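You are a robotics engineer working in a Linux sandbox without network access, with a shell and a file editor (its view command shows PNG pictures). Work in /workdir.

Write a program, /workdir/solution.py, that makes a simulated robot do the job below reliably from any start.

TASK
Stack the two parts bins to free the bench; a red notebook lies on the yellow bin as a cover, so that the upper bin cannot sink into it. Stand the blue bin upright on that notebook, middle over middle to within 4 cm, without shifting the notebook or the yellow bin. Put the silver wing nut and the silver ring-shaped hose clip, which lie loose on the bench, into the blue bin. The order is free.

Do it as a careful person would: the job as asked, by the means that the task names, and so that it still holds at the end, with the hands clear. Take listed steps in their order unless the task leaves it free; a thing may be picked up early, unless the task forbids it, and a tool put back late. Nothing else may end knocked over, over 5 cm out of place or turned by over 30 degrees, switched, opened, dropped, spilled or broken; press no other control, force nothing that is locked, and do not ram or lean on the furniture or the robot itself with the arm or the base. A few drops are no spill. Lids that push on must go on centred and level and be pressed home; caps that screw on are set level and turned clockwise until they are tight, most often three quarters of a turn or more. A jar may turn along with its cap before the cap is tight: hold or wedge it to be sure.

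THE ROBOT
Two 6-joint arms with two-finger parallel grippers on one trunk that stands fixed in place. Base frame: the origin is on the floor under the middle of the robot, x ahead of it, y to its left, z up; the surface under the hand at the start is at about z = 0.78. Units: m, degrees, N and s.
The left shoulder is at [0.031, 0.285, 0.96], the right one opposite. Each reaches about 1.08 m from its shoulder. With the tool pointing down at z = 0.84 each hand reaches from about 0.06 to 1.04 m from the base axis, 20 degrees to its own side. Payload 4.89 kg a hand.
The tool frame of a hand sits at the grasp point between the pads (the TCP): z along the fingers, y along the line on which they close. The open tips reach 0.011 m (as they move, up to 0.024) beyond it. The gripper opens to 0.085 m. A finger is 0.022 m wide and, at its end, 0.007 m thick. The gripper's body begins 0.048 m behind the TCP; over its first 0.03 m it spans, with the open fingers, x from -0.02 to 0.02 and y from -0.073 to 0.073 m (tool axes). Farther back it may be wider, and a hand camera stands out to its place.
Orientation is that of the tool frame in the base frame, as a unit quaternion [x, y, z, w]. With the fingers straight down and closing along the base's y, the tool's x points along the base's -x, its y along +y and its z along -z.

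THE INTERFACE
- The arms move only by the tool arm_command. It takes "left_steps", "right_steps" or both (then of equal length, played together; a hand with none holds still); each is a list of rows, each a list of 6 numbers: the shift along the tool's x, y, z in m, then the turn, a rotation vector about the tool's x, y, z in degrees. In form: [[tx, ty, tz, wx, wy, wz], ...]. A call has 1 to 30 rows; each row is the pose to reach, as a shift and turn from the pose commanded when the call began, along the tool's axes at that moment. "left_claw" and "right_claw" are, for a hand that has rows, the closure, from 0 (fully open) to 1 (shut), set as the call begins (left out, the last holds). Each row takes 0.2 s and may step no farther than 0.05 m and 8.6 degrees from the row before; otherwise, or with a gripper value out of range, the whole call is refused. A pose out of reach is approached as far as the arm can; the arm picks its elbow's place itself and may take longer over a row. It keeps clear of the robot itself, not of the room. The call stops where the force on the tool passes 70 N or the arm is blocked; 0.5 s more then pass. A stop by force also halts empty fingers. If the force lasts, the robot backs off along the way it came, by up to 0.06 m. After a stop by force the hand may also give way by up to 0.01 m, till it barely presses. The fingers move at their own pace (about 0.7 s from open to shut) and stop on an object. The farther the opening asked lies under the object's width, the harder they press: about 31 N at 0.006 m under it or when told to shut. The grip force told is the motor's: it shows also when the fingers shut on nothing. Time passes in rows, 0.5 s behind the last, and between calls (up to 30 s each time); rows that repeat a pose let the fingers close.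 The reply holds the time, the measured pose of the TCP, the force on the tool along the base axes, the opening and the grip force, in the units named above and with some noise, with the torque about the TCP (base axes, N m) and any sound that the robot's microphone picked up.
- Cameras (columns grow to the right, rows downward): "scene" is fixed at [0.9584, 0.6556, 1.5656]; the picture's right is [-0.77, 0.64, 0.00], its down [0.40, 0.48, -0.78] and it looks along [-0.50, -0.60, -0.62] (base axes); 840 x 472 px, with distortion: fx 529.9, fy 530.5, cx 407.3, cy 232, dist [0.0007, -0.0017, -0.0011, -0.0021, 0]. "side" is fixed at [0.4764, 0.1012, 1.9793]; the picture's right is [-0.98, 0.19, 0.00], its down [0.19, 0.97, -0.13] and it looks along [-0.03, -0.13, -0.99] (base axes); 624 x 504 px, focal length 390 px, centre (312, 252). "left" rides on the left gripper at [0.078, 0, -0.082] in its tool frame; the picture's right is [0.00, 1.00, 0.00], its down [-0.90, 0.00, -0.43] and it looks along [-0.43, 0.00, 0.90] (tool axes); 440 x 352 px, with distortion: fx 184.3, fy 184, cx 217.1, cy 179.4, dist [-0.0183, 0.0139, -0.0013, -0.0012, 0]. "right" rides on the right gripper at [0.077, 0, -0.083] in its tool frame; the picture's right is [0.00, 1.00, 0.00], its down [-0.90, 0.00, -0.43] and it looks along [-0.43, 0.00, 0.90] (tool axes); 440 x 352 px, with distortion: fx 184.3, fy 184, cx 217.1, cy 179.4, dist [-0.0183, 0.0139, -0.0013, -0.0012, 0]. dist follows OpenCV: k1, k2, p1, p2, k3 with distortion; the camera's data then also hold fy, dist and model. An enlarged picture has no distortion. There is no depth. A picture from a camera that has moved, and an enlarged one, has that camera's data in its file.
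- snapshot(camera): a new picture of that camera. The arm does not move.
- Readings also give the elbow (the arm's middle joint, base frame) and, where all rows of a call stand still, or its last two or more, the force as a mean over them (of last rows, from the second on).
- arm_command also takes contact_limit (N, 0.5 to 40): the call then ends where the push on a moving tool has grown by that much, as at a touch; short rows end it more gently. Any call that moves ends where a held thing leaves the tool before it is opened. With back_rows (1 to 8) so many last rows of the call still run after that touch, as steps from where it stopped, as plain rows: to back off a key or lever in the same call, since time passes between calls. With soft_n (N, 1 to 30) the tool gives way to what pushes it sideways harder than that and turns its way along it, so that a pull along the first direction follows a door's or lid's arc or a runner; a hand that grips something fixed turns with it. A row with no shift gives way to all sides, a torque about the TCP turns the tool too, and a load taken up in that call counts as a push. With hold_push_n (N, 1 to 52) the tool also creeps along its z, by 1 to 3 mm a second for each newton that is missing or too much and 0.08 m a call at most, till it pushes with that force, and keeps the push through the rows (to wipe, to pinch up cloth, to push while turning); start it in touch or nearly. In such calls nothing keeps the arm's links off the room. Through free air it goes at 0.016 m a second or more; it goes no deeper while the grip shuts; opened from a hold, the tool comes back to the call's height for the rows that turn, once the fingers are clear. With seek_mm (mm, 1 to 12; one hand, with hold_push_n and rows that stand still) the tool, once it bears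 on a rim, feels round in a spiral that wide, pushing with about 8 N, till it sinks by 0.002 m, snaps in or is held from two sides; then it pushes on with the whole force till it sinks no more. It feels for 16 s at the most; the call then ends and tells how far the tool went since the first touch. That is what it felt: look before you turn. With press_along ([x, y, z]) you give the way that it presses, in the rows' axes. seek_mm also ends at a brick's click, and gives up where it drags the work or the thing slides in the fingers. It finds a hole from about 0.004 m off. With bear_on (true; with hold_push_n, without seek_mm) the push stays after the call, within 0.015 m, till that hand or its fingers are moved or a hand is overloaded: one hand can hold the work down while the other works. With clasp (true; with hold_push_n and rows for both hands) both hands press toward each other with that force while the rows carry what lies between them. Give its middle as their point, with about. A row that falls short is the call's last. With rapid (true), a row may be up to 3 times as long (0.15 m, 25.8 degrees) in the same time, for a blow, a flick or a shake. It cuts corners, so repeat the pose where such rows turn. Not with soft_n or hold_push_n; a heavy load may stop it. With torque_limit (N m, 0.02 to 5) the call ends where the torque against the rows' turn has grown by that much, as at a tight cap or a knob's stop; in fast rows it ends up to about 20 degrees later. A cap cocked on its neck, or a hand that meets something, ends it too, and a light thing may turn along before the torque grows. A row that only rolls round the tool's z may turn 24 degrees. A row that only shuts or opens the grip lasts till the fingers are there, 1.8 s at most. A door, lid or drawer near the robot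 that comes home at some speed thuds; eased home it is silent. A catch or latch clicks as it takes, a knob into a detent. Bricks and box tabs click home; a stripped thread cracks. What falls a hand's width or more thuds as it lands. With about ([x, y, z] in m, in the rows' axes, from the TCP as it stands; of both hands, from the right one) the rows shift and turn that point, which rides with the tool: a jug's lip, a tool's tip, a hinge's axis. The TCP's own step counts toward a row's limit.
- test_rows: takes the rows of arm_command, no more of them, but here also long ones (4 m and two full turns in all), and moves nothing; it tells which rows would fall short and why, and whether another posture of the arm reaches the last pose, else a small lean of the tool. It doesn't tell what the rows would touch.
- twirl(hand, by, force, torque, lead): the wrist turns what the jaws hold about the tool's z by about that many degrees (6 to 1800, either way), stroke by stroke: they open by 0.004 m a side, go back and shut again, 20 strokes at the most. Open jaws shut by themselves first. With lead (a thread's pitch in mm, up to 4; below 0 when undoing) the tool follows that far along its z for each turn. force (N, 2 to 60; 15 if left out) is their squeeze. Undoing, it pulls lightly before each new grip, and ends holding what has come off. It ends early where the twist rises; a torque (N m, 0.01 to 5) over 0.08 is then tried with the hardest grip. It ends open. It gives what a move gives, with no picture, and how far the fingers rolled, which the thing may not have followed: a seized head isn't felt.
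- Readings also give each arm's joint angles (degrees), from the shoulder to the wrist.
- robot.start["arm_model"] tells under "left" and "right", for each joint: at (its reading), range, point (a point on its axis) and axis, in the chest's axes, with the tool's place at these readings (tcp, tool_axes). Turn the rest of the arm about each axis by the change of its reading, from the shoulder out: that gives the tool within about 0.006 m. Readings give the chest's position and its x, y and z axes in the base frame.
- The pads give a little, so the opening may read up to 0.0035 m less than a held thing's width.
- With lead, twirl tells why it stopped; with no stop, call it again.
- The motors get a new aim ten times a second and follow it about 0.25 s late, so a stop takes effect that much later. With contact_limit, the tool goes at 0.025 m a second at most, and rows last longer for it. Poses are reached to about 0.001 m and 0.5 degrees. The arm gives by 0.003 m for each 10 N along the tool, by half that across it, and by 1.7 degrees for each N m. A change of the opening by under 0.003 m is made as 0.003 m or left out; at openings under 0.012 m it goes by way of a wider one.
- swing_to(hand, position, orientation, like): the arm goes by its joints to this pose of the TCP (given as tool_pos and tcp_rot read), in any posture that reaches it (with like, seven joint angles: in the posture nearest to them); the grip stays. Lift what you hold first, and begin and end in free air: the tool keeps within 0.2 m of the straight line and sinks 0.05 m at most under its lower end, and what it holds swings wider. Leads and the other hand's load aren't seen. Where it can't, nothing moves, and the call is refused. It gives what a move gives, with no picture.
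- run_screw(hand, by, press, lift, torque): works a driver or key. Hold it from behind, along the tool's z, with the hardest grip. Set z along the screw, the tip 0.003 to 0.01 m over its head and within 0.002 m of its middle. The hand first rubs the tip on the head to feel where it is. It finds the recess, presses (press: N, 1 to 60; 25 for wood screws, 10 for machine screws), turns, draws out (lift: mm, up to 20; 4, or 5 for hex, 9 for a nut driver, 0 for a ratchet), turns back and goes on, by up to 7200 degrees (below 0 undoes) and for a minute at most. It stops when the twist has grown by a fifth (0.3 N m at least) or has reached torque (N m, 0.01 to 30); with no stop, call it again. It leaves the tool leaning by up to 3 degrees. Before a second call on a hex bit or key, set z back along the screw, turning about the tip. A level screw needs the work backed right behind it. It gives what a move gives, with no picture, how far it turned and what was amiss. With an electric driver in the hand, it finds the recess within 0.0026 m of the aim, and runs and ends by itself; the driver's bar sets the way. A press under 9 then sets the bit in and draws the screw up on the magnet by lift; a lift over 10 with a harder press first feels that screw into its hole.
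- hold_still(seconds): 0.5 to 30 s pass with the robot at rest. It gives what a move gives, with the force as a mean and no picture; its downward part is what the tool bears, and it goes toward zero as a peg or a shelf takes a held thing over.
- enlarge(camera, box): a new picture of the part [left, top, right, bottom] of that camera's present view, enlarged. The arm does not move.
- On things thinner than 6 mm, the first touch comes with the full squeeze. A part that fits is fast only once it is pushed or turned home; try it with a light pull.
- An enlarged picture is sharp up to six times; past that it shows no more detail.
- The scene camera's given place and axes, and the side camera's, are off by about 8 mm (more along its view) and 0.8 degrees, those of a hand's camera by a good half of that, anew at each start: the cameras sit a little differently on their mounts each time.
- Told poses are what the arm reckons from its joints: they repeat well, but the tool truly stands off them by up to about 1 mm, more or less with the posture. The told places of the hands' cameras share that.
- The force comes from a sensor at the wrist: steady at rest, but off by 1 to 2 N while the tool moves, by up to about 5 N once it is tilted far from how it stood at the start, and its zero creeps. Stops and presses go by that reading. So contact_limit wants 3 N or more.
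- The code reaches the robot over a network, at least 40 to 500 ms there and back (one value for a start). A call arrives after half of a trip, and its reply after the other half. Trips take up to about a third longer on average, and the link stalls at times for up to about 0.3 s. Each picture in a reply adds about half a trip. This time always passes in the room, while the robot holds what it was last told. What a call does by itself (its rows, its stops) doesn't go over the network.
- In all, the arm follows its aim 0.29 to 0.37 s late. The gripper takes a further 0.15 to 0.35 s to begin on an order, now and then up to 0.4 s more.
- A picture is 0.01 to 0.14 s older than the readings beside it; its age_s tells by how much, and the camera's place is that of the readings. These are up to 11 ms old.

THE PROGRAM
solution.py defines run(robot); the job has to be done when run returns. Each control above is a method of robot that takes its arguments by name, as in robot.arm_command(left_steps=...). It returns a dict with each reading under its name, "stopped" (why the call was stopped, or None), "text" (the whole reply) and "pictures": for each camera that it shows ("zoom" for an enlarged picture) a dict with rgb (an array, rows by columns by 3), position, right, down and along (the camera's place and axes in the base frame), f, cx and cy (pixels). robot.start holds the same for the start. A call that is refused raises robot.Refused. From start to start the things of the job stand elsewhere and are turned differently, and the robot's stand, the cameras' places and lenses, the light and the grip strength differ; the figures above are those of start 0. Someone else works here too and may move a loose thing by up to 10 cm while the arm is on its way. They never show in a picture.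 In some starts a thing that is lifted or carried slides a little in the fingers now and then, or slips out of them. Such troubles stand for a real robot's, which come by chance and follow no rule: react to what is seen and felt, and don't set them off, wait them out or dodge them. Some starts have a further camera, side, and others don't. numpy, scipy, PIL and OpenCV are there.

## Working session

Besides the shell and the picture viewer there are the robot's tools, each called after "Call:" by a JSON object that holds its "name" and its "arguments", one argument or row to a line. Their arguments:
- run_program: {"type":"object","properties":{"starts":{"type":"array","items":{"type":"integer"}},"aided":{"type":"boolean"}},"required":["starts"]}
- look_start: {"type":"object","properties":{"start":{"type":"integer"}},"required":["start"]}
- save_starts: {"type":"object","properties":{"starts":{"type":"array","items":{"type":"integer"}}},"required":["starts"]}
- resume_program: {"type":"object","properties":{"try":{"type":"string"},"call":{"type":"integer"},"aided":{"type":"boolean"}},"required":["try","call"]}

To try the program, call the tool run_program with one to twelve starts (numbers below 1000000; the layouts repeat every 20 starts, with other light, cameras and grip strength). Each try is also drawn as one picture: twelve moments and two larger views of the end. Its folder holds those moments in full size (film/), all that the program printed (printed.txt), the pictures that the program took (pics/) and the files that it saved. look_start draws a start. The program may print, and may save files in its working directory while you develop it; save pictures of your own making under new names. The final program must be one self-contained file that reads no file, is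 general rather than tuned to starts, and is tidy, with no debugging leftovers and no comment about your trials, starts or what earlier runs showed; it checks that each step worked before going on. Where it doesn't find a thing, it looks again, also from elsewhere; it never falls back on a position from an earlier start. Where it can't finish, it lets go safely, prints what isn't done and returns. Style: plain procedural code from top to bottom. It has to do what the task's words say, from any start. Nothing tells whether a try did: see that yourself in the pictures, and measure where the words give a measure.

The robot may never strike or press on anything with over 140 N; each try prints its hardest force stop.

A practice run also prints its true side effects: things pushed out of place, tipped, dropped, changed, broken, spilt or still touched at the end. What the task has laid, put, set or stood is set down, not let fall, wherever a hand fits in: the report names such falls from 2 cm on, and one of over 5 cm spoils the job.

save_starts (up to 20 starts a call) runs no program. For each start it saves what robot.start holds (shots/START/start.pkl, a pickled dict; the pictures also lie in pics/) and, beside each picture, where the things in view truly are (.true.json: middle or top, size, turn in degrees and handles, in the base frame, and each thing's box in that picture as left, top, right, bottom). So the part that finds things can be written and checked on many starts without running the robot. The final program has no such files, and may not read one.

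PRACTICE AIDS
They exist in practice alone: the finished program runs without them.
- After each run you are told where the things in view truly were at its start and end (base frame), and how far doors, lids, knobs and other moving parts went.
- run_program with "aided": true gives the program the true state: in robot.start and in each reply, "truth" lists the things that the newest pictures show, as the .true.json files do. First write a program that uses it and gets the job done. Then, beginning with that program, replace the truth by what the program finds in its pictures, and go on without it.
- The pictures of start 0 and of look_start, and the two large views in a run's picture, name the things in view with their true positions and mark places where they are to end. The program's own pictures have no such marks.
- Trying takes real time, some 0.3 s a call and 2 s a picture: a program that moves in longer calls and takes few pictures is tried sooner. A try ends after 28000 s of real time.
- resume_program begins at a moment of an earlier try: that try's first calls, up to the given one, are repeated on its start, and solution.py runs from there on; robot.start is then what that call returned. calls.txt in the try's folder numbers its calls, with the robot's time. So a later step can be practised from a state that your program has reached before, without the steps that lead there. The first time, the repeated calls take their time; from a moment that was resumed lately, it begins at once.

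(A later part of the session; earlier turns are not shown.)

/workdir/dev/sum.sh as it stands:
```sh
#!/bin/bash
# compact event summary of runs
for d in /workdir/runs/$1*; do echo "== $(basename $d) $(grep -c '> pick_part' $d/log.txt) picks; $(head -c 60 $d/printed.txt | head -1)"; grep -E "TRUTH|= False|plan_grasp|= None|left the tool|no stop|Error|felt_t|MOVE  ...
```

View /workdir/runs/020_start26/film.png

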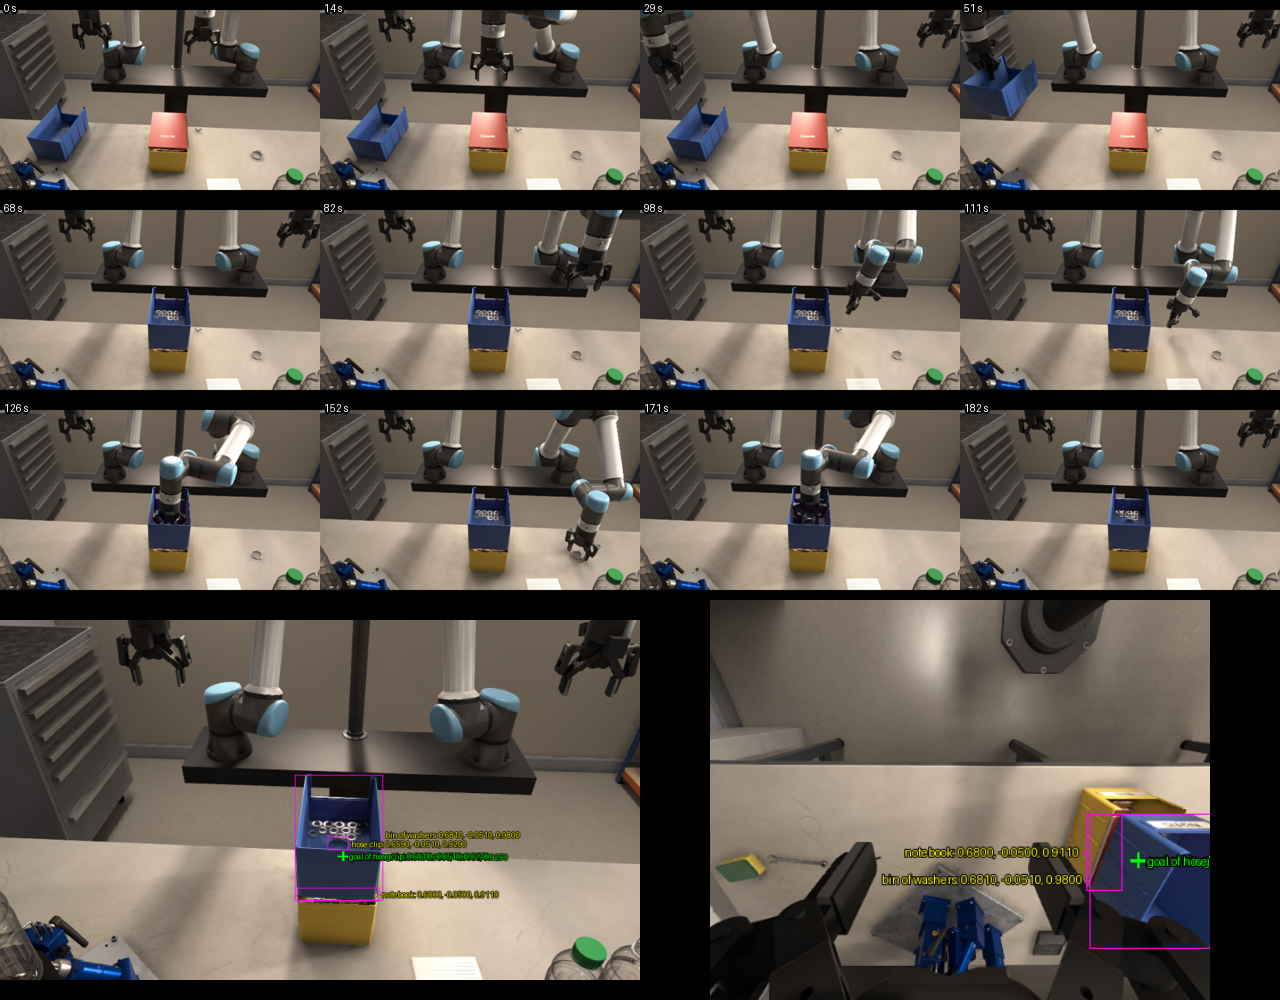

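Call:
{"name": "run_program", "arguments": {
  "starts": [31,32,33,34,35,36,37,38,39,40,41,42],
  "aided": true
}}

```text
start 31: the program ran to its end; ended at 169 s after 78 calls; force stops 0; side effects: none; picture: runs/021_start31/film.png
truly, at the start (base frame, m): bin of washers middle [0.601, -0.416, 0.842], turned -173.0 degrees; notebook middle [0.58, -0.05, 0.911], turned -90.0 degrees; wing nut middle [0.593, 0.372, 0.79], turned -107.0 degrees; hose clip middle [0.475, 0.481, 0.786], turned -58.0 degrees; bottle cap middle [0.85, 0.43, 1.0], turned -60.0 degrees; washer middle [0.541, -0.324, 0.785], turned -68.0 degrees; washer middle [0.567, -0.321, 0.785], turned 58.0 degrees; washer middle [0.557, -0.344, 0.785], turned 156.0 degrees; washer middle [0.538, -0.36, 0.785], turned -48.0 degrees; washer middle [0.591, -0.318, 0.785], turned -111.0 degrees; washer middle [0.581, -0.341, 0.785], turned -24.0 degrees; washer middle [0.621, -0.315, 0.785], turned 17.0 degrees; washer middle [0.608, -0.336, 0.785], turned -17.0 degrees
truly, at the end (base frame, m): bin of washers middle [0.583, -0.051, 0.98], turned -90.0 degrees; notebook middle [0.58, -0.05, 0.911], turned -90.0 degrees; wing nut middle [0.628, -0.052, 0.931], turned 180.0 degrees; hose clip middle [0.561, -0.05, 0.929], turned -108.0 degrees; bottle cap middle [0.85, 0.43, 1.0], turned -60.0 degrees; washer middle [0.519, -0.107, 0.923], turned 35.0 degrees; washer middle [0.484, -0.1, 0.923], turned 16.0 degrees; clamp lever middle [0.824, -0.495, 0.954], turned to 0.0 degrees (shut 0.0, open 75.0)
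truly, parts that move: clamp lever turns from 0 (shut) to 75 (open) degrees: 0 at the start, 0 to 0 on the way, 0 at the end; front hold-down finger turns from 0 (shut) to 80 (open) degrees: 0 at the start, 0 to 0 on the way, 0 at the end; black star knob turns from 0 (shut) to 270 (open) degrees: 0 at the start, 0 to 0 on the way, 0 at the end; front probe tip slides from 0 (shut) to 4 (open) mm: 3.2 at the start, 3.2 to 3.2 on the way, 3.2 at the end
Done: the blue bin stands on the notebook, with the wing nut and the hose clip in it.

start 32: the program ran to its end; ended at 164 s after 80 calls; force stops 0; side effects: none; picture: runs/021_start32/film.png
truly, at the start (base frame, m): bin of washers middle [0.646, -0.213, 0.842], turned -76.0 degrees; notebook middle [0.58, 0.0, 0.911], turned -90.0 degrees; wing nut middle [0.518, 0.154, 0.79], turned -158.0 degrees; hose clip middle [0.627, 0.197, 0.786], turned -133.0 degrees; washer middle [0.55, -0.236, 0.785], turned -13.0 degrees; washer middle [0.543, -0.207, 0.785], turned 114.0 degrees; washer middle [0.563, -0.284, 0.785], turned 30.0 degrees; washer middle [0.574, -0.242, 0.785], turned 73.0 degrees; washer middle [0.566, -0.216, 0.785], turned 81.0 degrees; washer middle [0.537, -0.183, 0.785], turned -89.0 degrees; washer middle [0.58, -0.266, 0.785], turned -106.0 degrees; washer middle [0.561, -0.19, 0.785], turned -126.0 degrees; washer middle [0.589, -0.223, 0.785], turned -139.0 degrees; washer middle [0.583, -0.199, 0.785], turned -23.0 degrees; washer middle [0.598, -0.283, 0.785], turned 50.0 degrees; clamp lever middle [0.824, -0.445, 0.954], turned to 0.0 degrees (shut 0.0, open 75.0)
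truly, at the end (base frame, m): bin of washers middle [0.593, -0.001, 0.98], turned -90.0 degrees; notebook middle [0.58, 0.0, 0.911], turned -90.0 degrees; wing nut middle [0.643, -0.001, 0.931], turned 180.0 degrees; hose clip middle [0.571, -0.001, 0.929], turned -97.0 degrees; bottle cap middle [0.85, 0.485, 1.0], turned -60.0 degrees; clamp lever middle [0.824, -0.445, 0.954], turned to 0.0 degrees (shut 0.0, open 75.0)
truly, parts that move: clamp lever turns from 0 (shut) to 75 (open) degrees: 0 at the start, 0 to 0 on the way, 0 at the end; front hold-down finger turns from 0 (shut) to 80 (open) degrees: 0 at the start, 0 to 0 on the way, 0 at the end; front probe tip slides from 0 (shut) to 4 (open) mm: 3.2 at the start, 3.2 to 3.2 on the way, 3.2 at the end; black star knob turns from 0 (shut) to 270 (open) degrees: 0 at the start, 0 to 0 on the way, 0 at the end; brass thumb screw turns from 0 (shut) to 360 (open) degrees: 0 at the start, 0 to 0 on the way, 0 at the end
Done: the blue bin stands on the notebook, with the wing nut and the hose clip in it.

start 33: the program ran to its end; ended at 381 s after 176 calls; force stops 0; side effects: none; picture: runs/021_start33/film.png
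truly, at the start (base frame, m): bin of washers middle [0.565, -0.42, 0.842], turned 115.0 degrees; notebook middle [0.63, 0.0, 0.911], turned -90.0 degrees; wing nut middle [0.707, 0.222, 0.79], turned -98.0 degrees; hose clip middle [0.505, 0.404, 0.786], turned 91.0 degrees; washer middle [0.6, -0.343, 0.785], turned -120.0 degrees; washer middle [0.62, -0.356, 0.785], turned 84.0 degrees; washer middle [0.619, -0.4, 0.785], turned 51.0 degrees; washer middle [0.631, -0.378, 0.785], turned -96.0 degrees; washer middle [0.634, -0.335, 0.785], turned -140.0 degrees; clamp lever middle [0.874, -0.445, 0.954], turned to 0.0 degrees (shut 0.0, open 75.0); washer middle [0.645, -0.358, 0.785], turned -14.0 degrees; washer middle [0.629, -0.422, 0.785], turned 168.0 degrees; washer middle [0.644, -0.402, 0.785], turned -89.0 degrees; washer middle [0.655, -0.381, 0.785], turned 177.0 degrees; washer middle [0.653, -0.428, 0.785], turned 64.0 degrees; washer middle [0.667, -0.408, 0.785], turned -55.0 degrees
truly, at the end (base frame, m): bin of washers middle [0.627, 0.002, 0.98], turned 90.0 degrees; notebook middle [0.63, 0.0, 0.911], turned -90.0 degrees; wing nut middle [0.585, 0.002, 0.931], turned 0.0 degrees; hose clip middle [0.65, 0.0, 0.929], turned 71.0 degrees
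truly, parts that move: clamp lever turns from 0 (shut) to 75 (open) degrees: 0 at the start, 0 to 0 on the way, 0 at the end; black star knob turns from 0 (shut) to 270 (open) degrees: 0 at the start, 0 to 0 on the way, 0 at the end
Done: the blue bin stands on the notebook, with the wing nut and the hose clip in it.

start 34: the program ran to its end; ended at 178 s after 82 calls; force stops 0; side effects: none; picture: runs/021_start34/film.png
truly, at the start (base frame, m): bin of washers middle [0.665, -0.286, 0.842], turned 83.0 degrees; notebook middle [0.63, -0.05, 0.911], turned -90.0 degrees; wing nut middle [0.667, 0.127, 0.79], turned 21.0 degrees; hose clip middle [0.5, 0.25, 0.786], turned -155.0 degrees
truly, at the end (base frame, m): bin of washers middle [0.632, -0.05, 0.98], turned 90.0 degrees; notebook middle [0.63, -0.05, 0.911], turned -90.0 degrees; wing nut middle [0.592, -0.051, 0.931], turned 180.0 degrees; hose clip middle [0.658, -0.05, 0.929], turned 90.0 degrees
truly, parts that move: clamp lever turns from 0 (shut) to 75 (open) degrees: 0 at the start, 0 to 0 on the way, 0 at the end; black star knob turns from 0 (shut) to 270 (open) degrees: 0 at the start, 0 to 0 on the way, 0 at the end; front probe tip slides from 0 (shut) to 4 (open) mm: 3.2 at the start, 3.2 to 3.2 on the way, 3.2 at the end; brass thumb screw turns from 0 (shut) to 360 (open) degrees: 0 at the start, 0 to 0 on the way, 0 at the end; front hold-down finger turns from 0 (shut) to 80 (open) degrees: 0 at the start, 0 to 0 on the way, 0 at the end
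Done: the blue bin stands on the notebook, with the wing nut and the hose clip in it.

start 35: the program ran to its end; ended at 223 s after 105 calls; force stops 0; side effects: none; picture: runs/021_start35/film.png
truly, at the start (base frame, m): bin of washers middle [0.601, -0.349, 0.842], turned -48.0 degrees; notebook middle [0.58, 0.0, 0.911], turned -90.0 degrees; wing nut middle [0.574, 0.166, 0.79], turned 34.0 degrees; hose clip middle [0.467, 0.456, 0.786], turned 149.0 degrees; bin of fixture bolts middle [0.58, 0.0, 0.842], turned -90.0 degrees; bolt middle [0.479, -0.021, 0.793], turned 90.0 degrees; bolt middle [0.48, 0.039, 0.793], turned 90.0 degrees; washer middle [0.539, -0.366, 0.785], turned 5.0 degrees; washer middle [0.555, -0.384, 0.785], turned -111.0 degrees; washer middle [0.531, -0.39, 0.785], turned 109.0 degrees
truly, at the end (base frame, m): bin of washers middle [0.58, 0.001, 0.98], turned -90.0 degrees; notebook middle [0.58, 0.0, 0.911], turned -90.0 degrees; wing nut middle [0.624, 0.001, 0.931], turned 179.0 degrees; hose clip middle [0.564, 0.0, 0.928], turned 72.0 degrees; clamp lever middle [0.824, -0.445, 0.954], turned to 0.0 degrees (shut 0.0, open 75.0)
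truly, parts that move: clamp lever turns from 0 (shut) to 75 (open) degrees: 0 at the start, 0 to 0 on the way, 0 at the end; front hold-down finger turns from 0 (shut) to 80 (open) degrees: 0 at the start, 0 to 0 on the way, 0 at the end; front probe tip slides from 0 (shut) to 4 (open) mm: 3.2 at the start, 3.2 to 3.2 on the way, 3.2 at the end; black star knob turns from 0 (shut) to 270 (open) degrees: 0 at the start, 0 to 0 on the way, 0 at the end; brass thumb screw turns from 0 (shut) to 360 (open) degrees: 0 at the start, 0 to 0 on the way, 0 at the end
Done: the blue bin stands on the notebook, with the wing nut and the hose clip in it.

start 36: the program ran to its end; ended at 213 s after 82 calls; force stops 0; side effects: none; picture: runs/021_start36/film.png
truly, at the start (base frame, m): bin of washers middle [0.608, -0.333, 0.842], turned 24.0 degrees; notebook middle [0.58, 0.0, 0.911], turned -90.0 degrees; wing nut middle [0.507, 0.185, 0.79], turned 70.0 degrees; hose clip middle [0.588, 0.41, 0.786], turned -111.0 degrees; bin of fixture bolts middle [0.58, 0.0, 0.842], turned -90.0 degrees; bolt middle [0.479, -0.021, 0.793], turned 90.0 degrees; bolt middle [0.479, 0.039, 0.793], turned 90.0 degrees; washer middle [0.628, -0.387, 0.785], turned -39.0 degrees; washer middle [0.605, -0.397, 0.785], turned 77.0 degrees; bottle cap middle [0.85, 0.439, 1.0], turned -60.0 degrees; clamp lever middle [0.824, -0.445, 0.954], turned to 0.0 degrees (shut 0.0, open 75.0); washer middle [0.685, -0.368, 0.785], turned 150.0 degrees; washer middle [0.649, -0.399, 0.785], turned 174.0 degrees; washer middle [0.625, -0.412, 0.785], turned -179.0 degrees; washer middle [0.6, -0.421, 0.785], turned -26.0 degrees; washer middle [0.672, -0.389, 0.785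], turned -6.0 degrees
truly, at the end (base frame, m): bin of washers middle [0.578, -0.001, 0.98], turned 90.0 degrees; notebook middle [0.58, 0.0, 0.911], turned -90.0 degrees; wing nut middle [0.537, 0.001, 0.931], turned 0.0 degrees; hose clip middle [0.602, 0.001, 0.929], turned 94.0 degrees; bottle cap middle [0.85, 0.439, 1.0], turned -60.0 degrees; clamp lever middle [0.824, -0.445, 0.954], turned to 0.0 degrees (shut 0.0, open 75.0)
truly, parts that move: clamp lever turns from 0 (shut) to 75 (open) degrees: 0 at the start, 0 to 0 on the way, 0 at the end; front hold-down finger turns from 0 (shut) to 80 (open) degrees: 0 at the start, 0 to 0 on the way, 0 at the end; front probe tip slides from 0 (shut) to 4 (open) mm: 3.2 at the start, 3.2 to 3.2 on the way, 3.2 at the end; black star knob turns from 0 (shut) to 270 (open) degrees: 0 at the start, 0 to 0 on the way, 0 at the end
Done: the blue bin stands on the notebook, with the wing nut and the hose clip in it.

start 37: the program ran to its end; ended at 303 s after 152 calls; force stops 0; side effects: none; picture: runs/021_start37/film.png
truly, at the start (base frame, m): bin of washers middle [0.607, -0.325, 0.842], turned 68.0 degrees; notebook middle [0.58, 0.05, 0.911], turned -90.0 degrees; wing nut middle [0.425, 0.364, 0.79], turned 59.0 degrees; hose clip middle [0.557, 0.326, 0.786], turned 7.0 degrees; clamp lever middle [0.824, -0.395, 0.954], turned to 0.0 degrees (shut 0.0, open 75.0); washer middle [0.687, -0.297, 0.785], turned -167.0 degrees; washer middle [0.658, -0.351, 0.785], turned 5.0 degrees; black star knob middle [0.869, -0.377, 0.96], turned to 0.0 degrees (shut 0.0, open 270.0)
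truly, at the end (base frame, m): bin of washers middle [0.576, 0.047, 0.98], turned 90.0 degrees; notebook middle [0.58, 0.05, 0.911], turned -90.0 degrees; wing nut middle [0.533, 0.047, 0.931], turned 179.0 degrees; hose clip middle [0.599, 0.048, 0.929], turned 100.0 degrees
truly, parts that move: clamp lever turns from 0 (shut) to 75 (open) degrees: 0 at the start, 0 to 0 on the way, 0 at the end; black star knob turns from 0 (shut) to 270 (open) degrees: 0 at the start, 0 to 0 on the way, 0 at the end; front hold-down finger turns from 0 (shut) to 80 (open) degrees: 0 at the start, 0 to 0 on the way, 0 at the end; front probe tip slides from 0 (shut) to 4 (open) mm: 3.2 at the start, 3.2 to 3.2 on the way, 3.2 at the end; brass thumb screw turns from 0 (shut) to 360 (open) degrees: 0 at the start, 0 to 0 on the way, 0 at the end
Done: the blue bin stands on the notebook, with the wing nut and the hose clip in it.

start 38: the program ran to its end; ended at 230 s after 100 calls; force stops 0; side effects: none; picture: runs/021_start38/film.png
truly, at the start (base frame, m): bin of washers middle [0.519, -0.255, 0.842], turned 67.0 degrees; notebook middle [0.58, 0.0, 0.911], turned -90.0 degrees; wing nut middle [0.576, 0.209, 0.79], turned 83.0 degrees; hose clip middle [0.488, 0.302, 0.786], turned 106.0 degrees; bottle cap middle [0.85, 0.376, 1.0], turned -60.0 degrees
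truly, at the end (base frame, m): bin of washers middle [0.576, -0.001, 0.98], turned 90.0 degrees; notebook middle [0.58, 0.0, 0.911], turned -90.0 degrees; wing nut middle [0.535, -0.001, 0.931], turned 180.0 degrees; hose clip middle [0.591, -0.001, 0.928], turned -99.0 degrees; clamp lever middle [0.824, -0.445, 0.954], turned to 0.0 degrees (shut 0.0, open 75.0)
truly, parts that move: clamp lever turns from 0 (shut) to 75 (open) degrees: 0 at the start, 0 to 0 on the way, 0 at the end; front probe tip slides from 0 (shut) to 4 (open) mm: 3.2 at the start, 3.2 to 3.2 on the way, 3.2 at the end; black star knob turns from 0 (shut) to 270 (open) degrees: 0 at the start, 0 to 0 on the way, 0 at the end
Done: the blue bin stands on the notebook, with the wing nut and the hose clip in it.

start 39: the program ran to its end; ended at 202 s after 81 calls; force stops 0; side effects: none; picture: runs/021_start39/film.png
truly, at the start (base frame, m): bin of washers middle [0.556, -0.385, 0.842], turned 130.0 degrees; notebook middle [0.58, 0.0, 0.911], turned -90.0 degrees; wing nut middle [0.506, 0.293, 0.79], turned -44.0 degrees; hose clip middle [0.521, 0.156, 0.786], turned 68.0 degrees; bottle cap middle [0.85, 0.362, 1.0], turned -60.0 degrees; bin of fixture bolts middle [0.58, 0.0, 0.842], turned -90.0 degrees; bolt middle [0.501, 0.039, 0.793], turned -90.0 degrees; bolt middle [0.479, 0.039, 0.793], turned 90.0 degrees; bolt middle [0.652, 0.039, 0.793], turned -90.0 degrees; washer middle [0.569, -0.301, 0.785], turned -104.0 degrees; washer middle [0.592, -0.308, 0.785], turned 100.0 degrees; washer middle [0.6, -0.285, 0.785], turned -124.0 degrees; washer middle [0.608, -0.327, 0.785], turned -81.0 degrees; bolt middle [0.479, -0.021, 0.793],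 turned 90.0 degrees; washer middle [0.603, -0.351, 0.785], turned 67.0 degrees; washer middle [0.616, -0.304, 0.785], turned 1.0 degrees
truly, at the end (base frame, m): bin of washers middle [0.584, -0.001, 0.98], turned 90.0 degrees; notebook middle [0.58, 0.0, 0.911], turned -90.0 degrees; wing nut middle [0.545, 0.0, 0.931], turned 179.0 degrees; hose clip middle [0.604, -0.001, 0.928], turned -73.0 degrees; clamp lever middle [0.824, -0.445, 0.954], turned to 0.0 degrees (shut 0.0, open 75.0)
truly, parts that move: clamp lever turns from 0 (shut) to 75 (open) degrees: 0 at the start, 0 to 0 on the way, 0 at the end; front hold-down finger turns from 0 (shut) to 80 (open) degrees: 0 at the start, 0 to 0 on the way, 0 at the end; front probe tip slides from 0 (shut) to 4 (open) mm: 3.2 at the start, 3.2 to 3.2 on the way, 3.2 at the end; black star knob turns from 0 (shut) to 270 (open) degrees: 0 at the start, 0 to 0 on the way, 0 at the end; brass thumb screw turns from 0 (shut) to 360 (open) degrees: 0 at the start, 0 to 0 on the way, 0 at the end
Done: the blue bin stands on the notebook, with the wing nut and the hose clip in it.

start 40: the program ran to its end; ended at 174 s after 78 calls; force stops 0; side effects: none; picture: runs/021_start40/film.png
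truly, at the start (base frame, m): bin of washers middle [0.615, -0.291, 0.842], turned -125.0 degrees; notebook middle [0.63, 0.05, 0.911], turned -90.0 degrees; wing nut middle [0.493, 0.428, 0.79], turned -142.0 degrees; hose clip middle [0.555, 0.26, 0.786], turned -25.0 degrees; washer middle [0.553, -0.208, 0.785], turned 65.0 degrees; washer middle [0.567, -0.189, 0.785], turned -139.0 degrees; washer middle [0.536, -0.233, 0.785], turned -63.0 degrees; washer middle [0.522, -0.253, 0.785], turned 106.0 degrees; bolt middle [0.551, 0.089, 0.793], turned -90.0 degrees; bin of fixture bolts middle [0.63, 0.05, 0.842], turned -90.0 degrees; washer middle [0.56, -0.232, 0.785], turned 31.0 degrees; bolt middle [0.529, 0.089, 0.793], turned 90.0 degrees; washer middle [0.577, -0.211, 0.785], turned -176.0 degrees; bolt middle [0.573, 0.089, 0.793], turned -90.0 degrees; washer middle [0.507, -0.274, 0.785], turned -20.0 degrees; washer middle [0.546, -0.255, 0.785], turned 24.0 degrees
truly, at the end (base frame, m): bin of washers middle [0.629, 0.05, 0.98], turned -90.0 degrees; notebook middle [0.63, 0.05, 0.911], turned -90.0 degrees; wing nut middle [0.671, 0.049, 0.931], turned 180.0 degrees; hose clip middle [0.604, 0.049, 0.929], turned -85.0 degrees; washer middle [0.531, 0.106, 0.923], turned -103.0 degrees
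truly, parts that move: clamp lever turns from 0 (shut) to 75 (open) degrees: 0 at the start, 0 to 0 on the way, 0 at the end; black star knob turns from 0 (shut) to 270 (open) degrees: 0 at the start, 0 to 0 on the way, 0 at the end; front hold-down finger turns from 0 (shut) to 80 (open) degrees: 0 at the start, 0 to 0 on the way, 0 at the end; front probe tip slides from 0 (shut) to 4 (open) mm: 3.2 at the start, 3.2 to 3.2 on the way, 3.2 at the end
Done: the blue bin stands on the notebook, with the wing nut and the hose clip in it.

start 41: the program ran to its end; ended at 397 s after 156 calls; force stops 0; side effects: none; picture: runs/021_start41/film.png
truly, at the start (base frame, m): bin of washers middle [0.646, -0.259, 0.842], turned -11.0 degrees; notebook middle [0.63, 0.05, 0.911], turned -90.0 degrees; wing nut middle [0.588, 0.175, 0.79], turned 85.0 degrees; hose clip middle [0.61, 0.308, 0.786], turned 121.0 degrees; bolt middle [0.551, 0.089, 0.793], turned -90.0 degrees; bolt middle [0.529, 0.089, 0.793], turned 90.0 degrees; bolt middle [0.573, 0.089, 0.793], turned -90.0 degrees
truly, at the end (base frame, m): bin of washers middle [0.633, 0.052, 0.98], turned -90.0 degrees; notebook middle [0.63, 0.05, 0.911], turned -90.0 degrees; wing nut middle [0.678, 0.052, 0.931], turned 179.0 degrees; hose clip middle [0.618, 0.051, 0.928], turned 84.0 degrees
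truly, parts that move: clamp lever turns from 0 (shut) to 75 (open) degrees: 0 at the start, 0 to 0 on the way, 0 at the end; black star knob turns from 0 (shut) to 270 (open) degrees: 0 at the start, 0 to 0 on the way, 0 at the end; front hold-down finger turns from 0 (shut) to 80 (open) degrees: 0 at the start, 0 to 0 on the way, 0 at the end; front probe tip slides from 0 (shut) to 4 (open) mm: 3.2 at the start, 3.2 to 3.2 on the way, 3.2 at the end; brass thumb screw turns from 0 (shut) to 360 (open) degrees: 0 at the start, 0 to 0 on the way, 0 at the end
Done: the blue bin stands on the notebook, with the wing nut and the hose clip in it.

start 42: the program ran to its end; ended at 230 s after 102 calls; force stops 0; side effects: none; picture: runs/021_start42/film.png
truly, at the start (base frame, m): bin of washers middle [0.595, -0.472, 0.842], turned 59.0 degrees; notebook middle [0.63, 0.0, 0.911], turned -90.0 degrees; wing nut middle [0.614, 0.11, 0.79], turned 15.0 degrees; hose clip middle [0.534, 0.15, 0.786], turned -58.0 degrees; bolt middle [0.53, 0.039, 0.793], turned 90.0 degrees; bolt middle [0.551, 0.039, 0.793], turned -90.0 degrees
truly, at the end (base frame, m): bin of washers middle [0.627, -0.003, 0.98], turned 90.0 degrees; notebook middle [0.63, 0.0, 0.911], turned -90.0 degrees; wing nut middle [0.587, -0.003, 0.931], turned 179.0 degrees; hose clip middle [0.645, -0.001, 0.928], turned -110.0 degrees
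truly, parts that move: clamp lever turns from 0 (shut) to 75 (open) degrees: 0 at the start, 0 to 0 on the way, 0 at the end; front hold-down finger turns from 0 (shut) to 80 (open) degrees: 0 at the start, 0 to 0 on the way, 0 at the end; brass thumb screw turns from 0 (shut) to 360 (open) degrees: 0 at the start, 0 to 0 on the way, 0 at the end; black star knob turns from 0 (shut) to 270 (open) degrees: 0 at the start, 0 to 0 on the way, 0 at the end
Done: the blue bin stands on the notebook, with the wing nut and the hose clip in it.
```

```bash
cd /workdir; dev/sum.sh 021 40
```

```text
== 021_start31 2 picks; Done: the blue bin stands on the notebook, with the wing nut
 35.0 tq -0.06978| 43.4 tq 0.05019| 57.3 right [ 0.5666 -0.1232 0.795 ] [ 0.5661 -0.1229 1.0032] touch w 0.0027 g 28.7| 67.2 TRUTH bin [0.583, -0.051, 0.98] -90.0 0| 70.6 plan ((73 0) 0.034 0)| 109.1 TRUTH wing nut [0.626, -0.051, 1.072] 180.0 1| 120.0 TRUTH wing nut [0.628, -0.052, 0.931] 180.0 0| 120.0 plan ((45 0) 0.066 0)| 152.8 TRUTH hose clip [0.561, -0.05, 1.071] -108.0 1| 163.0 TRUTH hose clip [0.561, -0.05, 0.929] -108.0 4
== 021_start32 2 picks; Done: the blue bin stands on the notebook, with the wing nut
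 32.2 tq -0.002876| 40.8 tq 0.06169| 52.7 right [ 0.5695 -0.0723 0.795 ] [ 0.57 -0.0727 1.0081] touch w 0.0027 g 34.9| 63.1 TRUTH bin [0.593, -0.001, 0.98] -90.0 0| 66.7 plan ((32 20) 0.036 0)| 105.8 TRUTH wing nut [0.638, -0.001, 1.069] -179.0 20| 116.7 TRUTH wing nut [0.643, -0.001, 0.931] 180.0 0| 116.7 plan ((-40 0) 0.066 0)| 147.7 TRUTH hose clip [0.571, -0.001, 1.071] -97.0 1| 158.3 TRUTH hose clip [0.571, -0.001, 0.929] -97.0 3
== 021_start33 7 picks; Done: the blue bin stands on the notebook, with the wing nut
 32.4 tq 0.03976| 40.5 tq 0.06699| 54.3 right [0.6458 0.0747 0.795 ] [0.6448 0.0752 1.0176] touch w 0.0029 g 28.3| 65.3 TRUTH bin [0.627, 0.002, 0.98] 90.0 0| 68.8 plan ((81 0) 0.034 0)| 104.2 left [0.587 0.2035 0.835 ] [0.669 0.2159 0.8357] the held thing left the tool w 0.0 g 23.9| 104.2 carry_part = False| 109.0 TRUTH wing nut [0.677, 0.216, 0.79] -165.0 0| 109.0 plan ((15 0) 0.034 0)| 140.2 left [0.587 0.2035 0.835 ] [0.6682 0.216 0.8354] the held thing left the tool w 0.0 g 25.1| 140.2 carry_part = False| 145.0 plan ((11 0) 0.034 0)| 177.3 left [0.587 0.2035 0.835 ] [0.6461 0.2139 0.8349] the held thing left the tool w 0.0 g 26.5| 177.3 carry_part = False| 183.2 TRUTH wing nut [0.654, 0.213, 0.79] 146.0 0| 183.2 plan ((-34 0) 0.034 0)| 223.4 TRUTH wing nut [0.585, 0.002, 1.071] 0.0 1| 240.1 TRUTH wing nut [0.585, 0.002, 0.931] 0.0 0| 240.1 plan ((5 0) 0.066 0)| 269.2 left [0.649 0.2033 0.835 ] [0.6244 0.2362 0.8351] the held thing left the tool w 0.0 g 8.4| 269.2 carry_part = False| 278.2 TRUTH hose clip [0.602, 0.258, 0.786] -45.0 0| 278.2 plan ((65 0) 0.066 0)| 314.6 left [0.649 0.2033 0.835 ] [0.6272 0.232 0.8338] the held thing left the tool w 0.0289 g 1.2| 314.6 carry_part = False| 320.8 TRUTH hose clip [0.635, 0.209, 0.786] -162.0 0| 320.8 plan ((-65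 0) 0.066 0)| 359.0 TRUTH hose clip [0.65, 0.001, 1.071] 79.0 1| 375.6 TRUTH hose clip [0.65, 0.0, 0.929] 71.0 4
== 021_start34 2 picks; Done: the blue bin stands on the notebook, with the wing nut
 31.5 tq 0.03845| 39.7 tq 0.09312| 51.4 right [ 0.6462 -0.1219 0.795 ] [ 0.6452 -0.1221 1.0043] touch w 0.0028 g 36.0| 61.0 TRUTH bin [0.632, -0.05, 0.98] 90.0 0| 64.3 plan ((21 0) 0.034 0)| 107.5 TRUTH wing nut [0.59, -0.051, 1.072] 180.0 1| 124.1 TRUTH wing nut [0.592, -0.051, 0.931] 180.0 0| 124.1 plan ((-65 0) 0.066 0)| 154.8 TRUTH hose clip [0.657, -0.05, 1.071] 90.0 1| 171.3 TRUTH hose clip [0.658, -0.05, 0.929] 90.0 3
== 021_start35 3 picks; Done: the blue bin stands on the notebook, with the wing nut
 31.8 tq -0.03786| 39.9 tq -0.07162| 52.5 right [0.5659 0.0743 0.795 ] [0.5657 0.0732 1.0105] touch w 0.0028 g 31.7| 63.0 TRUTH bin [0.58, 0.001, 0.98] -90.0 0| 66.4 plan ((-148 0) 0.034 0)| 108.5 TRUTH wing nut [0.623, 0.0, 1.071] 178.0 0| 118.7 TRUTH wing nut [0.624, 0.001, 0.931] 179.0 0| 118.7 plan ((-80 0) 0.066 0)| 130.4 plan ((15 0) 0.066 0)| 154.6 left [0.4648 0.4524 0.8332] [0.4647 0.4523 0.8338] the held thing left the tool w 0.0308 g 0.0| 154.6 carry_part = False| 160.4 TRUTH hose clip [0.468, 0.45, 0.786] 153.0 0| 160.4 plan ((50 0) 0.066 0)| 176.1 plan ((85 0) 0.066 0)| 206.7 TRUTH hose clip [0.566, -0.001, 1.071] 72.0 5| 217.0 TRUTH hose clip [0.564, 0.0, 0.928] 72.0 0
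== 021_start36 2 picks; Done: the blue bin stands on the notebook, with the wing nut
 39.5 tq -0.006409| 48.8 tq 0.1144| 63.0 right [ 0.5954 -0.0732 0.795 ] [ 0.5947 -0.0726 1.0043] touch w 0.0028 g 16.1| 74.1 TRUTH bin [0.578, -0.001, 0.98] 90.0 0| 78.5 plan ((-110 0) 0.034 0)| 126.0 TRUTH wing nut [0.535, -0.003, 1.071] 0.0 1| 145.5 TRUTH wing nut [0.537, 0.001, 0.931] 0.0 0| 145.5 plan ((-25 0) 0.066 0)| 185.7 TRUTH hose clip [0.603, -0.002, 1.072] 94.0 1| 204.9 TRUTH hose clip [0.602, 0.001, 0.929] 94.0 3
== 021_start37 5 picks; Done: the blue bin stands on the notebook, with the wing nut
 30.6 tq 0.02341| 38.6 tq -0.07538| 50.4 right [ 0.5942 -0.0239 0.795 ] [ 0.5947 -0.0251 1.0365] touch w 0.0027 g 36.7| 60.2 TRUTH bin [0.576, 0.047, 0.98] 90.0 0| 82.6 plan ((58 0) 0.034 0)| 110.7 left [0.5333 0.246 0.835 ] [0.4682 0.3164 0.8351] the held thing left the tool w 0.0 g 32.8| 110.7 carry_part = False| 116.0 TRUTH wing nut [0.461, 0.324, 0.79] -18.0 0| 116.0 plan ((-17 0) 0.034 0)| 147.8 pick_part = False| 151.2 TRUTH wing nut [0.466, 0.25, 0.79] -19.0 0| 151.2 plan ((-19 0) 0.034 0)| 190.5 TRUTH wing nut [0.533, 0.046, 1.072] 180.0 1| 207.1 TRUTH wing nut [0.532, 0.047, 0.931] 179.0 0| 207.1 plan ((85 0) 0.066 0)| 234.4 left [0.5953 0.246 0.835 ] [0.5734 0.2947 0.8341] the held thing left the tool w 0.004 g 2.6| 234.4 carry_part = False| 239.3 TRUTH hose clip [0.569, 0.301, 0.786] -71.0 0| 239.3 plan ((15 0) 0.066 0)| 280.3 TRUTH hose clip [0.599, 0.047, 1.071] 99.0 1| 297.1 TRUTH hose clip [0.599, 0.048, 0.929] 100.0 3
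== 021_start38 3 picks; Done: the blue bin stands on the notebook, with the wing nut
 32.3 tq 0.0197| 40.7 tq -0.1178| 52.8 right [ 0.5953 -0.0723 0.795 ] [ 0.595 -0.0724 1.01 ] touch w 0.0028 g 31.9| 63.0 TRUTH bin [0.576, -0.001, 0.98] 90.0 0| 66.5 plan ((83 0) 0.034 0)| 100.2 pick_part = False| 105.8 TRUTH wing nut [0.637, 0.223, 0.79] 82.0 0| 105.8 plan ((83 0) 0.034 0)| 152.4 TRUTH wing nut [0.534, -0.002, 1.071] 180.0 2| 169.6 TRUTH wing nut [0.535, -0.001, 0.931] 180.0 0| 169.6 plan ((25 0) 0.066 0)| 206.2 TRUTH hose clip [0.592, -0.001, 1.07] -99.0 0| 223.5 TRUTH hose clip [0.591, -0.001, 0.928] -99.0 0
== 021_start39 2 picks; Done: the blue bin stands on the notebook, with the wing nut
 35.4 tq 0.005424| 44.4 tq -0.002175| 58.4 right [0.5991 0.0718 0.795 ] [0.5986 0.071 1.0039] touch w 0.0029 g 21.0| 70.2 TRUTH bin [0.584, -0.001, 0.98] 90.0 0| 74.1 plan ((-45 0) 0.034 0)| 119.1 TRUTH wing nut [0.544, -0.003, 1.078] 179.0 0| 137.7 TRUTH wing nut [0.545, 0.0, 0.931] 179.0 0| 137.7 plan ((-50 -10) 0.066 0)| 176.2 TRUTH hose clip [0.603, -0.004, 1.068] -74.0 13| 195.1 TRUTH hose clip [0.604, -0.001, 0.928] -73.0 0
== 021_start40 2 picks; Done: the blue bin stands on the notebook, with the wing nut
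 34.9 tq 0.02683| 43.5 tq 0.118| 56.8 right [ 0.6132 -0.0223 0.795 ] [ 0.6133 -0.0221 1.0041] touch w 0.0027 g 27.3| 67.6 TRUTH bin [0.629, 0.05, 0.98] -90.0 0| 71.4 plan ((37 0) 0.034 0)| 111.5 TRUTH wing nut [0.671, 0.05, 1.072] 180.0 0| 123.1 TRUTH wing nut [0.671, 0.049, 0.931] 180.0 0| 123.1 plan ((60 0) 0.066 0)| 155.4 TRUTH hose clip [0.605, 0.05, 1.072] -85.0 1| 167.1 TRUTH hose clip [0.604, 0.049, 0.929] -85.0 3
== 021_start41 6 picks; Done: the blue bin stands on the notebook, with the wing nut
 38.2 tq 0.09044| 47.7 tq 0.06183| 62.0 right [0.6187 0.1249 0.795 ] [0.6177 0.1237 1.0103] touch w 0.0029 g 22.5| 74.4 TRUTH bin [0.633, 0.052, 0.98] -90.0 0| 78.7 plan ((-96 -25) 0.034 0)| 122.8 left [0.6761 0.2516 0.835 ] [0.6617 0.2514 0.835 ] the held thing left the tool w 0.0 g 22.3| 122.8 carry_part = False| 128.8 TRUTH wing nut [0.638, 0.257, 0.79] 146.0 0| 128.8 plan ((-44 0) 0.036 0)| 157.2 TRUTH wing nut [0.699, 0.331, 0.79] 146.0 0| 159.8 pick_part = False| 164.5 plan ((-34 0) 0.034 0)| 207.7 TRUTH wing nut [0.678, 0.051, 1.072] 180.0 0| 221.0 TRUTH wing nut [0.678, 0.052, 0.931] 179.0 0| 221.0 plan ((30 0) 0.066 0)| 233.7 plan ((-75 0) 0.066 0)| 272.4 TRUTH hose clip [0.604, 0.307, 0.786] 118.0 0| 272.4 plan ((35 0) 0.066 0)| 294.2 plan ((-75 0) 0.066 0)| 333.5 TRUTH hose clip [0.599, 0.306, 0.786] 113.0 0| 333.5 plan ((30 0) 0.066 0)| 376.4 TRUTH hose clip [0.618, 0.051, 1.07] 83.0 1| 388.5 TRUTH hose clip [0.618, 0.051, 0.928] 84.0 0
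== 021_start42 3 picks; Done: the blue bin stands on the notebook, with the wing nut
 34.1 tq 0.08575| 42.6 tq 0.01544| 56.3 right [ 0.6459 -0.0739 0.795 ] [ 0.6459 -0.0747 1.01 ] touch w 0.0029 g 34.1| 66.8 TRUTH bin [0.627, -0.003, 0.98] 90.0 0| 70.2 plan ((-85 -30) 0.058 0)| 113.3 TRUTH wing nut [0.615, 0.168, 0.79] 17.0 0| 113.3 plan ((17 0) 0.034 0)| 155.4 TRUTH wing nut [0.587, -0.004, 1.072] 179.0 0| 172.4 TRUTH wing nut [0.587, -0.003, 0.931] 179.0 0| 172.4 plan ((-125 -10) 0.066 0)| 207.0 TRUTH hose clip [0.643, -0.003, 1.067] -109.0 12| 223.8 TRUTH hose clip [0.645, -0.001, 0.928] -110.0 0
```

```bash
cd /workdir && sed -n '/put_in_bin hose/,$p' runs/021_start41/log.txt | cut -c1-170 | grep -v "look =" ; echo; sed -n '/put_in_bin hose/,$p' runs/021_start35/log.txt | cut -c1-170 | grep -v "look ="
```

```text
 221.0  > put_in_bin hose clip [ 0.6312  0.0509  0.918  89.8304] [  0.6334   0.0517   0.918  269.816 ]
 221.0   plan_grasp = ((30 0) 0.066 0)
 221.0   > hover_over_part left <hose4 0.60 [  0.606   0.306   0.78  120.   ] err 0.7> (30 0)
 233.7    follow <hose4 0.61 [  0.604   0.3     0.78  195.   ] err 6.8>
 233.7   hover_over_part = <hose4 0.61 [  0.604   0.3     0.78  195.   ] err 6.8>
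 233.7   plan_grasp = ((-75 0) 0.066 0)
 233.7   > hover_over_part left <hose4 0.61 [  0.604   0.3     0.78  195.   ] err 6.8> (-75 0)
 249.2    follow <hose4 0.65 [  0.605   0.306   0.78  125.   ] err 2.3>
 249.2   hover_over_part = <hose4 0.65 [  0.605   0.306   0.78  125.   ] err 2.3>
 249.2   > pick_part left <hose4 0.65 [  0.605   0.306   0.78  125.   ] err 2.3> (-75 0)
 254.2    follow <hose4 0.64 [  0.605   0.307   0.78  120.   ] err 2.6>
 261.3    set_fingers = 0.0511
 261.3   pick_part = True
 264.6   set_fingers = 0.0713
 268.6   > find_part hose clip [  0.6334   0.0517   0.918  269.816 ] {}
 268.6    > scan_bench left [0.6334 0.3717 0.78  ] [  0.6334   0.0517   0.918  269.816 ]
 272.4      TRUTH hose clip [0.604, 0.307, 0.786] 118.0 0
 272.4    scan_bench = (<hose4 0.61 [  0.6     0.305   0.78  120.   ] err 0.5> <wing2 0.34 [  0.784   0.201   0.78  137.   ] err 182.4> <wing1 0.32 [  0.78    0.311   0.7
 272.4     fits (<hose4 0.61 [  0.6     0.305   0.78  125.   ] err 0.9>)
 272.4    look_closer = <hose4 0.61 [  0.6     0.305   0.78  125.   ] err 0.9>
 272.4   find_part = <hose4 0.61 [  0.6     0.305   0.78  125.   ] err 0.9>
 272.4   plan_grasp = ((35 0) 0.066 0)
 272.4   > hover_over_part left <hose4 0.61 [  0.6     0.305   0.78  125.   ] err 0.9> (35 0)
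 294.2    follow <hose4 0.62 [  0.598   0.299   0.78  195.   ] err 7.0>
 294.2   hover_over_part = <hose4 0.62 [  0.598   0.299   0.78  195.   ] err 7.0>
 294.2   plan_grasp = ((-75 0) 0.066 0)
 294.2   > hover_over_part left <hose4 0.62 [  0.598   0.299   0.78  195.   ] err 7.0> (-75 0)
 309.8    follow <hose4 0.65 [  0.599   0.305   0.78  125.   ] err 2.1>
 309.8   hover_over_part = <hose4 0.65 [  0.599   0.305   0.78  125.   ] err 2.1>
 309.8   > pick_part left <hose4 0.65 [  0.599   0.305   0.78  125.   ] err 2.1> (-75 0)
 314.7    follow <hose4 0.65 [  0.599   0.307   0.78  115.   ] err 2.6>
 322.5    set_fingers = 0.0508
 322.5   pick_part = True
 325.6   set_fingers = 0.0709
 329.8   > find_part hose clip [  0.6334   0.0517   0.918  269.816 ] {}
 329.8    > scan_bench left [0.6334 0.3717 0.78  ] [  0.6334   0.0517   0.918  269.816 ]
 333.5      TRUTH hose clip [0.599, 0.306, 0.786] 113.0 0
 333.5    scan_bench = (<hose4 0.65 [  0.595   0.305   0.78  120.   ] err 1.2> <wing2 0.33 [  0.809   0.202   0.78  139.   ] err 199.1> <wing1 0.32 [  0.78    0.311   0.7
 333.5     fits (<hose4 0.59 [  0.595   0.304   0.78  120.   ] err 1.3>)
 333.5    look_closer = <hose4 0.59 [  0.595   0.304   0.78  120.   ] err 1.3>
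 333.5   find_part = <hose4 0.59 [  0.595   0.304   0.78  120.   ] err 1.3>
 333.5   plan_grasp = ((30 0) 0.066 0)
 333.5   > hover_over_part left <hose4 0.59 [  0.595   0.304   0.78  120.   ] err 1.3> (30 0)
 354.3    follow <hose4 0.60 [  0.592   0.299   0.78  110.   ] err 6.8>
 354.3   hover_over_part = <hose4 0.60 [  0.592   0.299   0.78  110.   ] err 6.8>
 354.3   > pick_part left <hose4 0.60 [  0.592   0.299   0.78  110.   ] err 6.8> (30 0)
 359.1    follow <hose4 0.59 [  0.594   0.304   0.78  115.   ] err 1.9>
 366.6    set_fingers = 0.0418
 366.6   pick_part = True
 366.6   > carry_part left [  0.6334   0.0517   0.918  269.816 ] [0.6134 0.0518 0.922 ]
 376.4   carry_part = True
 376.4   > lower_part left [  0.6334   0.0517   0.918  269.816 ] [0.6134 0.0518 0.922 ]
 376.4    TRUTH hose clip [0.618, 0.051, 1.07] 83.0 1
 376.4     outline score 0.83 err [-0.6  0.2]
 376.4    follow_bin = [  0.6324   0.0522   0.918  269.7305]
 382.7    MOVE SHORT left [0.6134 0.0523 0.934 ] [0.6133 0.0523 0.9455] stopped in row 3 (left hand): the force on the tool changed by as much as was asked; the c w 0.041
 382.7   lower_part = True
 384.4   set_fingers = 0.0508
 388.5    TRUTH hose clip [0.618, 0.051, 0.928] 84.0 0
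 388.5    fits (<hose4 0.71 [ 0.614  0.052  0.922 85.   ] err 0.6>)
 388.5   look_closer = <hose4 0.71 [ 0.614  0.052  0.922 85.   ] err 0.6>
 388.5  put_in_bin = True
 388.5  > find_bin_on_notebook [ 0.6312  0.0509  0.918  89.8304] [  0.6334   0.0517   0.918  269.816 ]
 391.4    outline score 0.86 err [0.4 0.1]
 391.4   spot_bin = [  0.6334   0.0521   0.918  269.7655]
 391.4  find_bin_on_notebook = [  0.6334   0.0521   0.918  269.7655]
 396.3  END {'left': array([-2.4, -2.1, -3.1, -0.1,  1.3,  1.7]), 'right': array([-0.5, -1.2, -6.1,  0.4,  0.3,  0.5])} cpu 50.555667039

 118.7  > put_in_bin hose clip [ 0.5811  0.0005  0.918  90.0368] [  0.58     0.0007   0.918  270.0044]
 118.7   plan_grasp = ((-80 0) 0.066 0)
 118.7   > hover_over_part left <hose4 0.73 [ 0.466  0.452  0.78  10.   ] err 1.0> (-80 0)
 130.4    follow <hose4 0.62 [  0.464   0.449   0.78  105.   ] err 3.6>
 130.4   hover_over_part = <hose4 0.62 [  0.464   0.449   0.78  105.   ] err 3.6>
 130.4   plan_grasp = ((15 0) 0.066 0)
 130.4   > hover_over_part left <hose4 0.62 [  0.464   0.449   0.78  105.   ] err 3.6> (15 0)
 143.8    follow <hose4 0.67 [  0.462   0.447   0.78  170.   ] err 6.8>
 143.8   hover_over_part = <hose4 0.67 [  0.462   0.447   0.78  170.   ] err 6.8>
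 143.8   > pick_part left <hose4 0.67 [  0.462   0.447   0.78  170.   ] err 6.8> (15 0)
 147.8    follow <hose4 0.59 [  0.464   0.452   0.78  165.   ] err 1.3>
 153.3    set_fingers = 0.0421
 153.3   pick_part = True
 153.3   > carry_part left [  0.58     0.0007   0.918  270.0044] [0.56   0.0007 0.922 ]
 154.6    MOVE SHORT left [0.4648 0.4524 0.8332] [0.4647 0.4523 0.8338] stopped in row 2 (left hand): the held thing left the tool; the commanded pose is now the  w 0.030
 154.6   carry_part = False
 156.2   set_fingers = 0
 156.2   > find_part hose clip [  0.58     0.0007   0.918  270.0044] {}
 156.2    > scan_bench left [0.58   0.3207 0.78  ] [  0.58     0.0007   0.918  270.0044]
 160.4      TRUTH hose clip [0.468, 0.45, 0.786] 153.0 0
 160.4    scan_bench = (<hose4 0.74 [ 0.467  0.447  0.78  15.   ] err 0.4> <wing1 0.37 [  0.797   0.316   0.78  317.   ] err 359.1> <wing2 0.30 [  0.801   0.204   0.78  1
 160.4     fits (<hose4 0.66 [  0.466   0.446   0.78  140.   ] err 0.6>)
 160.4    look_closer = <hose4 0.66 [  0.466   0.446   0.78  140.   ] err 0.6>
 160.4   find_part = <hose4 0.66 [  0.466   0.446   0.78  140.   ] err 0.6>
 160.4   plan_grasp = ((50 0) 0.066 0)
 160.4   > hover_over_part left <hose4 0.66 [  0.466   0.446   0.78  140.   ] err 0.6> (50 0)
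 176.1    follow <hose4 0.69 [  0.464   0.441   0.78  175.   ] err 6.5>
 176.1   hover_over_part = <hose4 0.69 [  0.464   0.441   0.78  175.   ] err 6.5>
 176.1   plan_grasp = ((85 0) 0.066 0)
 176.1   > hover_over_part left <hose4 0.69 [  0.464   0.441   0.78  175.   ] err 6.5> (85 0)
 187.4    follow <hose4 0.65 [  0.467   0.446   0.78  165.   ] err 1.2>
 187.4   hover_over_part = <hose4 0.65 [  0.467   0.446   0.78  165.   ] err 1.2>
 187.4   > pick_part left <hose4 0.65 [  0.467   0.446   0.78  165.   ] err 1.2> (85 0)
 191.4    follow <hose4 0.64 [  0.466   0.445   0.78  155.   ] err 2.3>
 197.0    set_fingers = 0.04
 197.0   pick_part = True
 197.0   > carry_part left [  0.58     0.0007   0.918  270.0044] [0.56   0.0007 0.922 ]
 206.7   carry_part = True
 206.7   > lower_part left [  0.58     0.0007   0.918  270.0044] [0.56   0.0007 0.922 ]
 206.7    TRUTH hose clip [0.566, -0.001, 1.071] 72.0 5
 206.7     outline score 0.80 err [ 0.2 -0.1]
 206.7    follow_bin = [  0.5802   0.0009   0.918  269.9974]
 211.8    MOVE SHORT left [0.56   0.0009 0.934 ] [0.5601 0.0013 0.949 ] stopped in row 3 (left hand): the force on the tool changed by as much as was asked; the c w 0.04 
 211.8   lower_part = True
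 213.2   set_fingers = 0.0492
 217.0    TRUTH hose clip [0.564, 0.0, 0.928] 72.0 0
 217.0    fits (<hose4 0.75 [ 0.561  0.002  0.922 65.   ] err 0.6>)
 217.0   look_closer = <hose4 0.75 [ 0.561  0.002  0.922 65.   ] err 0.6>
 217.0  put_in_bin = True
 217.0  > find_bin_on_notebook [ 0.5811  0.0005  0.918  90.0368] [  0.58     0.0007   0.918  270.0044]
 218.4    outline score 0.89 err [-0.3 -0.2]
 218.4   spot_bin = [  0.5797   0.0008   0.918  270.0503]
 218.4  find_bin_on_notebook = [  0.5797   0.0008   0.918  270.0503]
 222.7  END {'left': array([-0.6, -2.8,  7.8, -0.2,  1.9,  4.9]), 'right': array([-8.7,  1.7, -2.8,  0.1,  3. ,  2.5])} cpu 20.325572041
```

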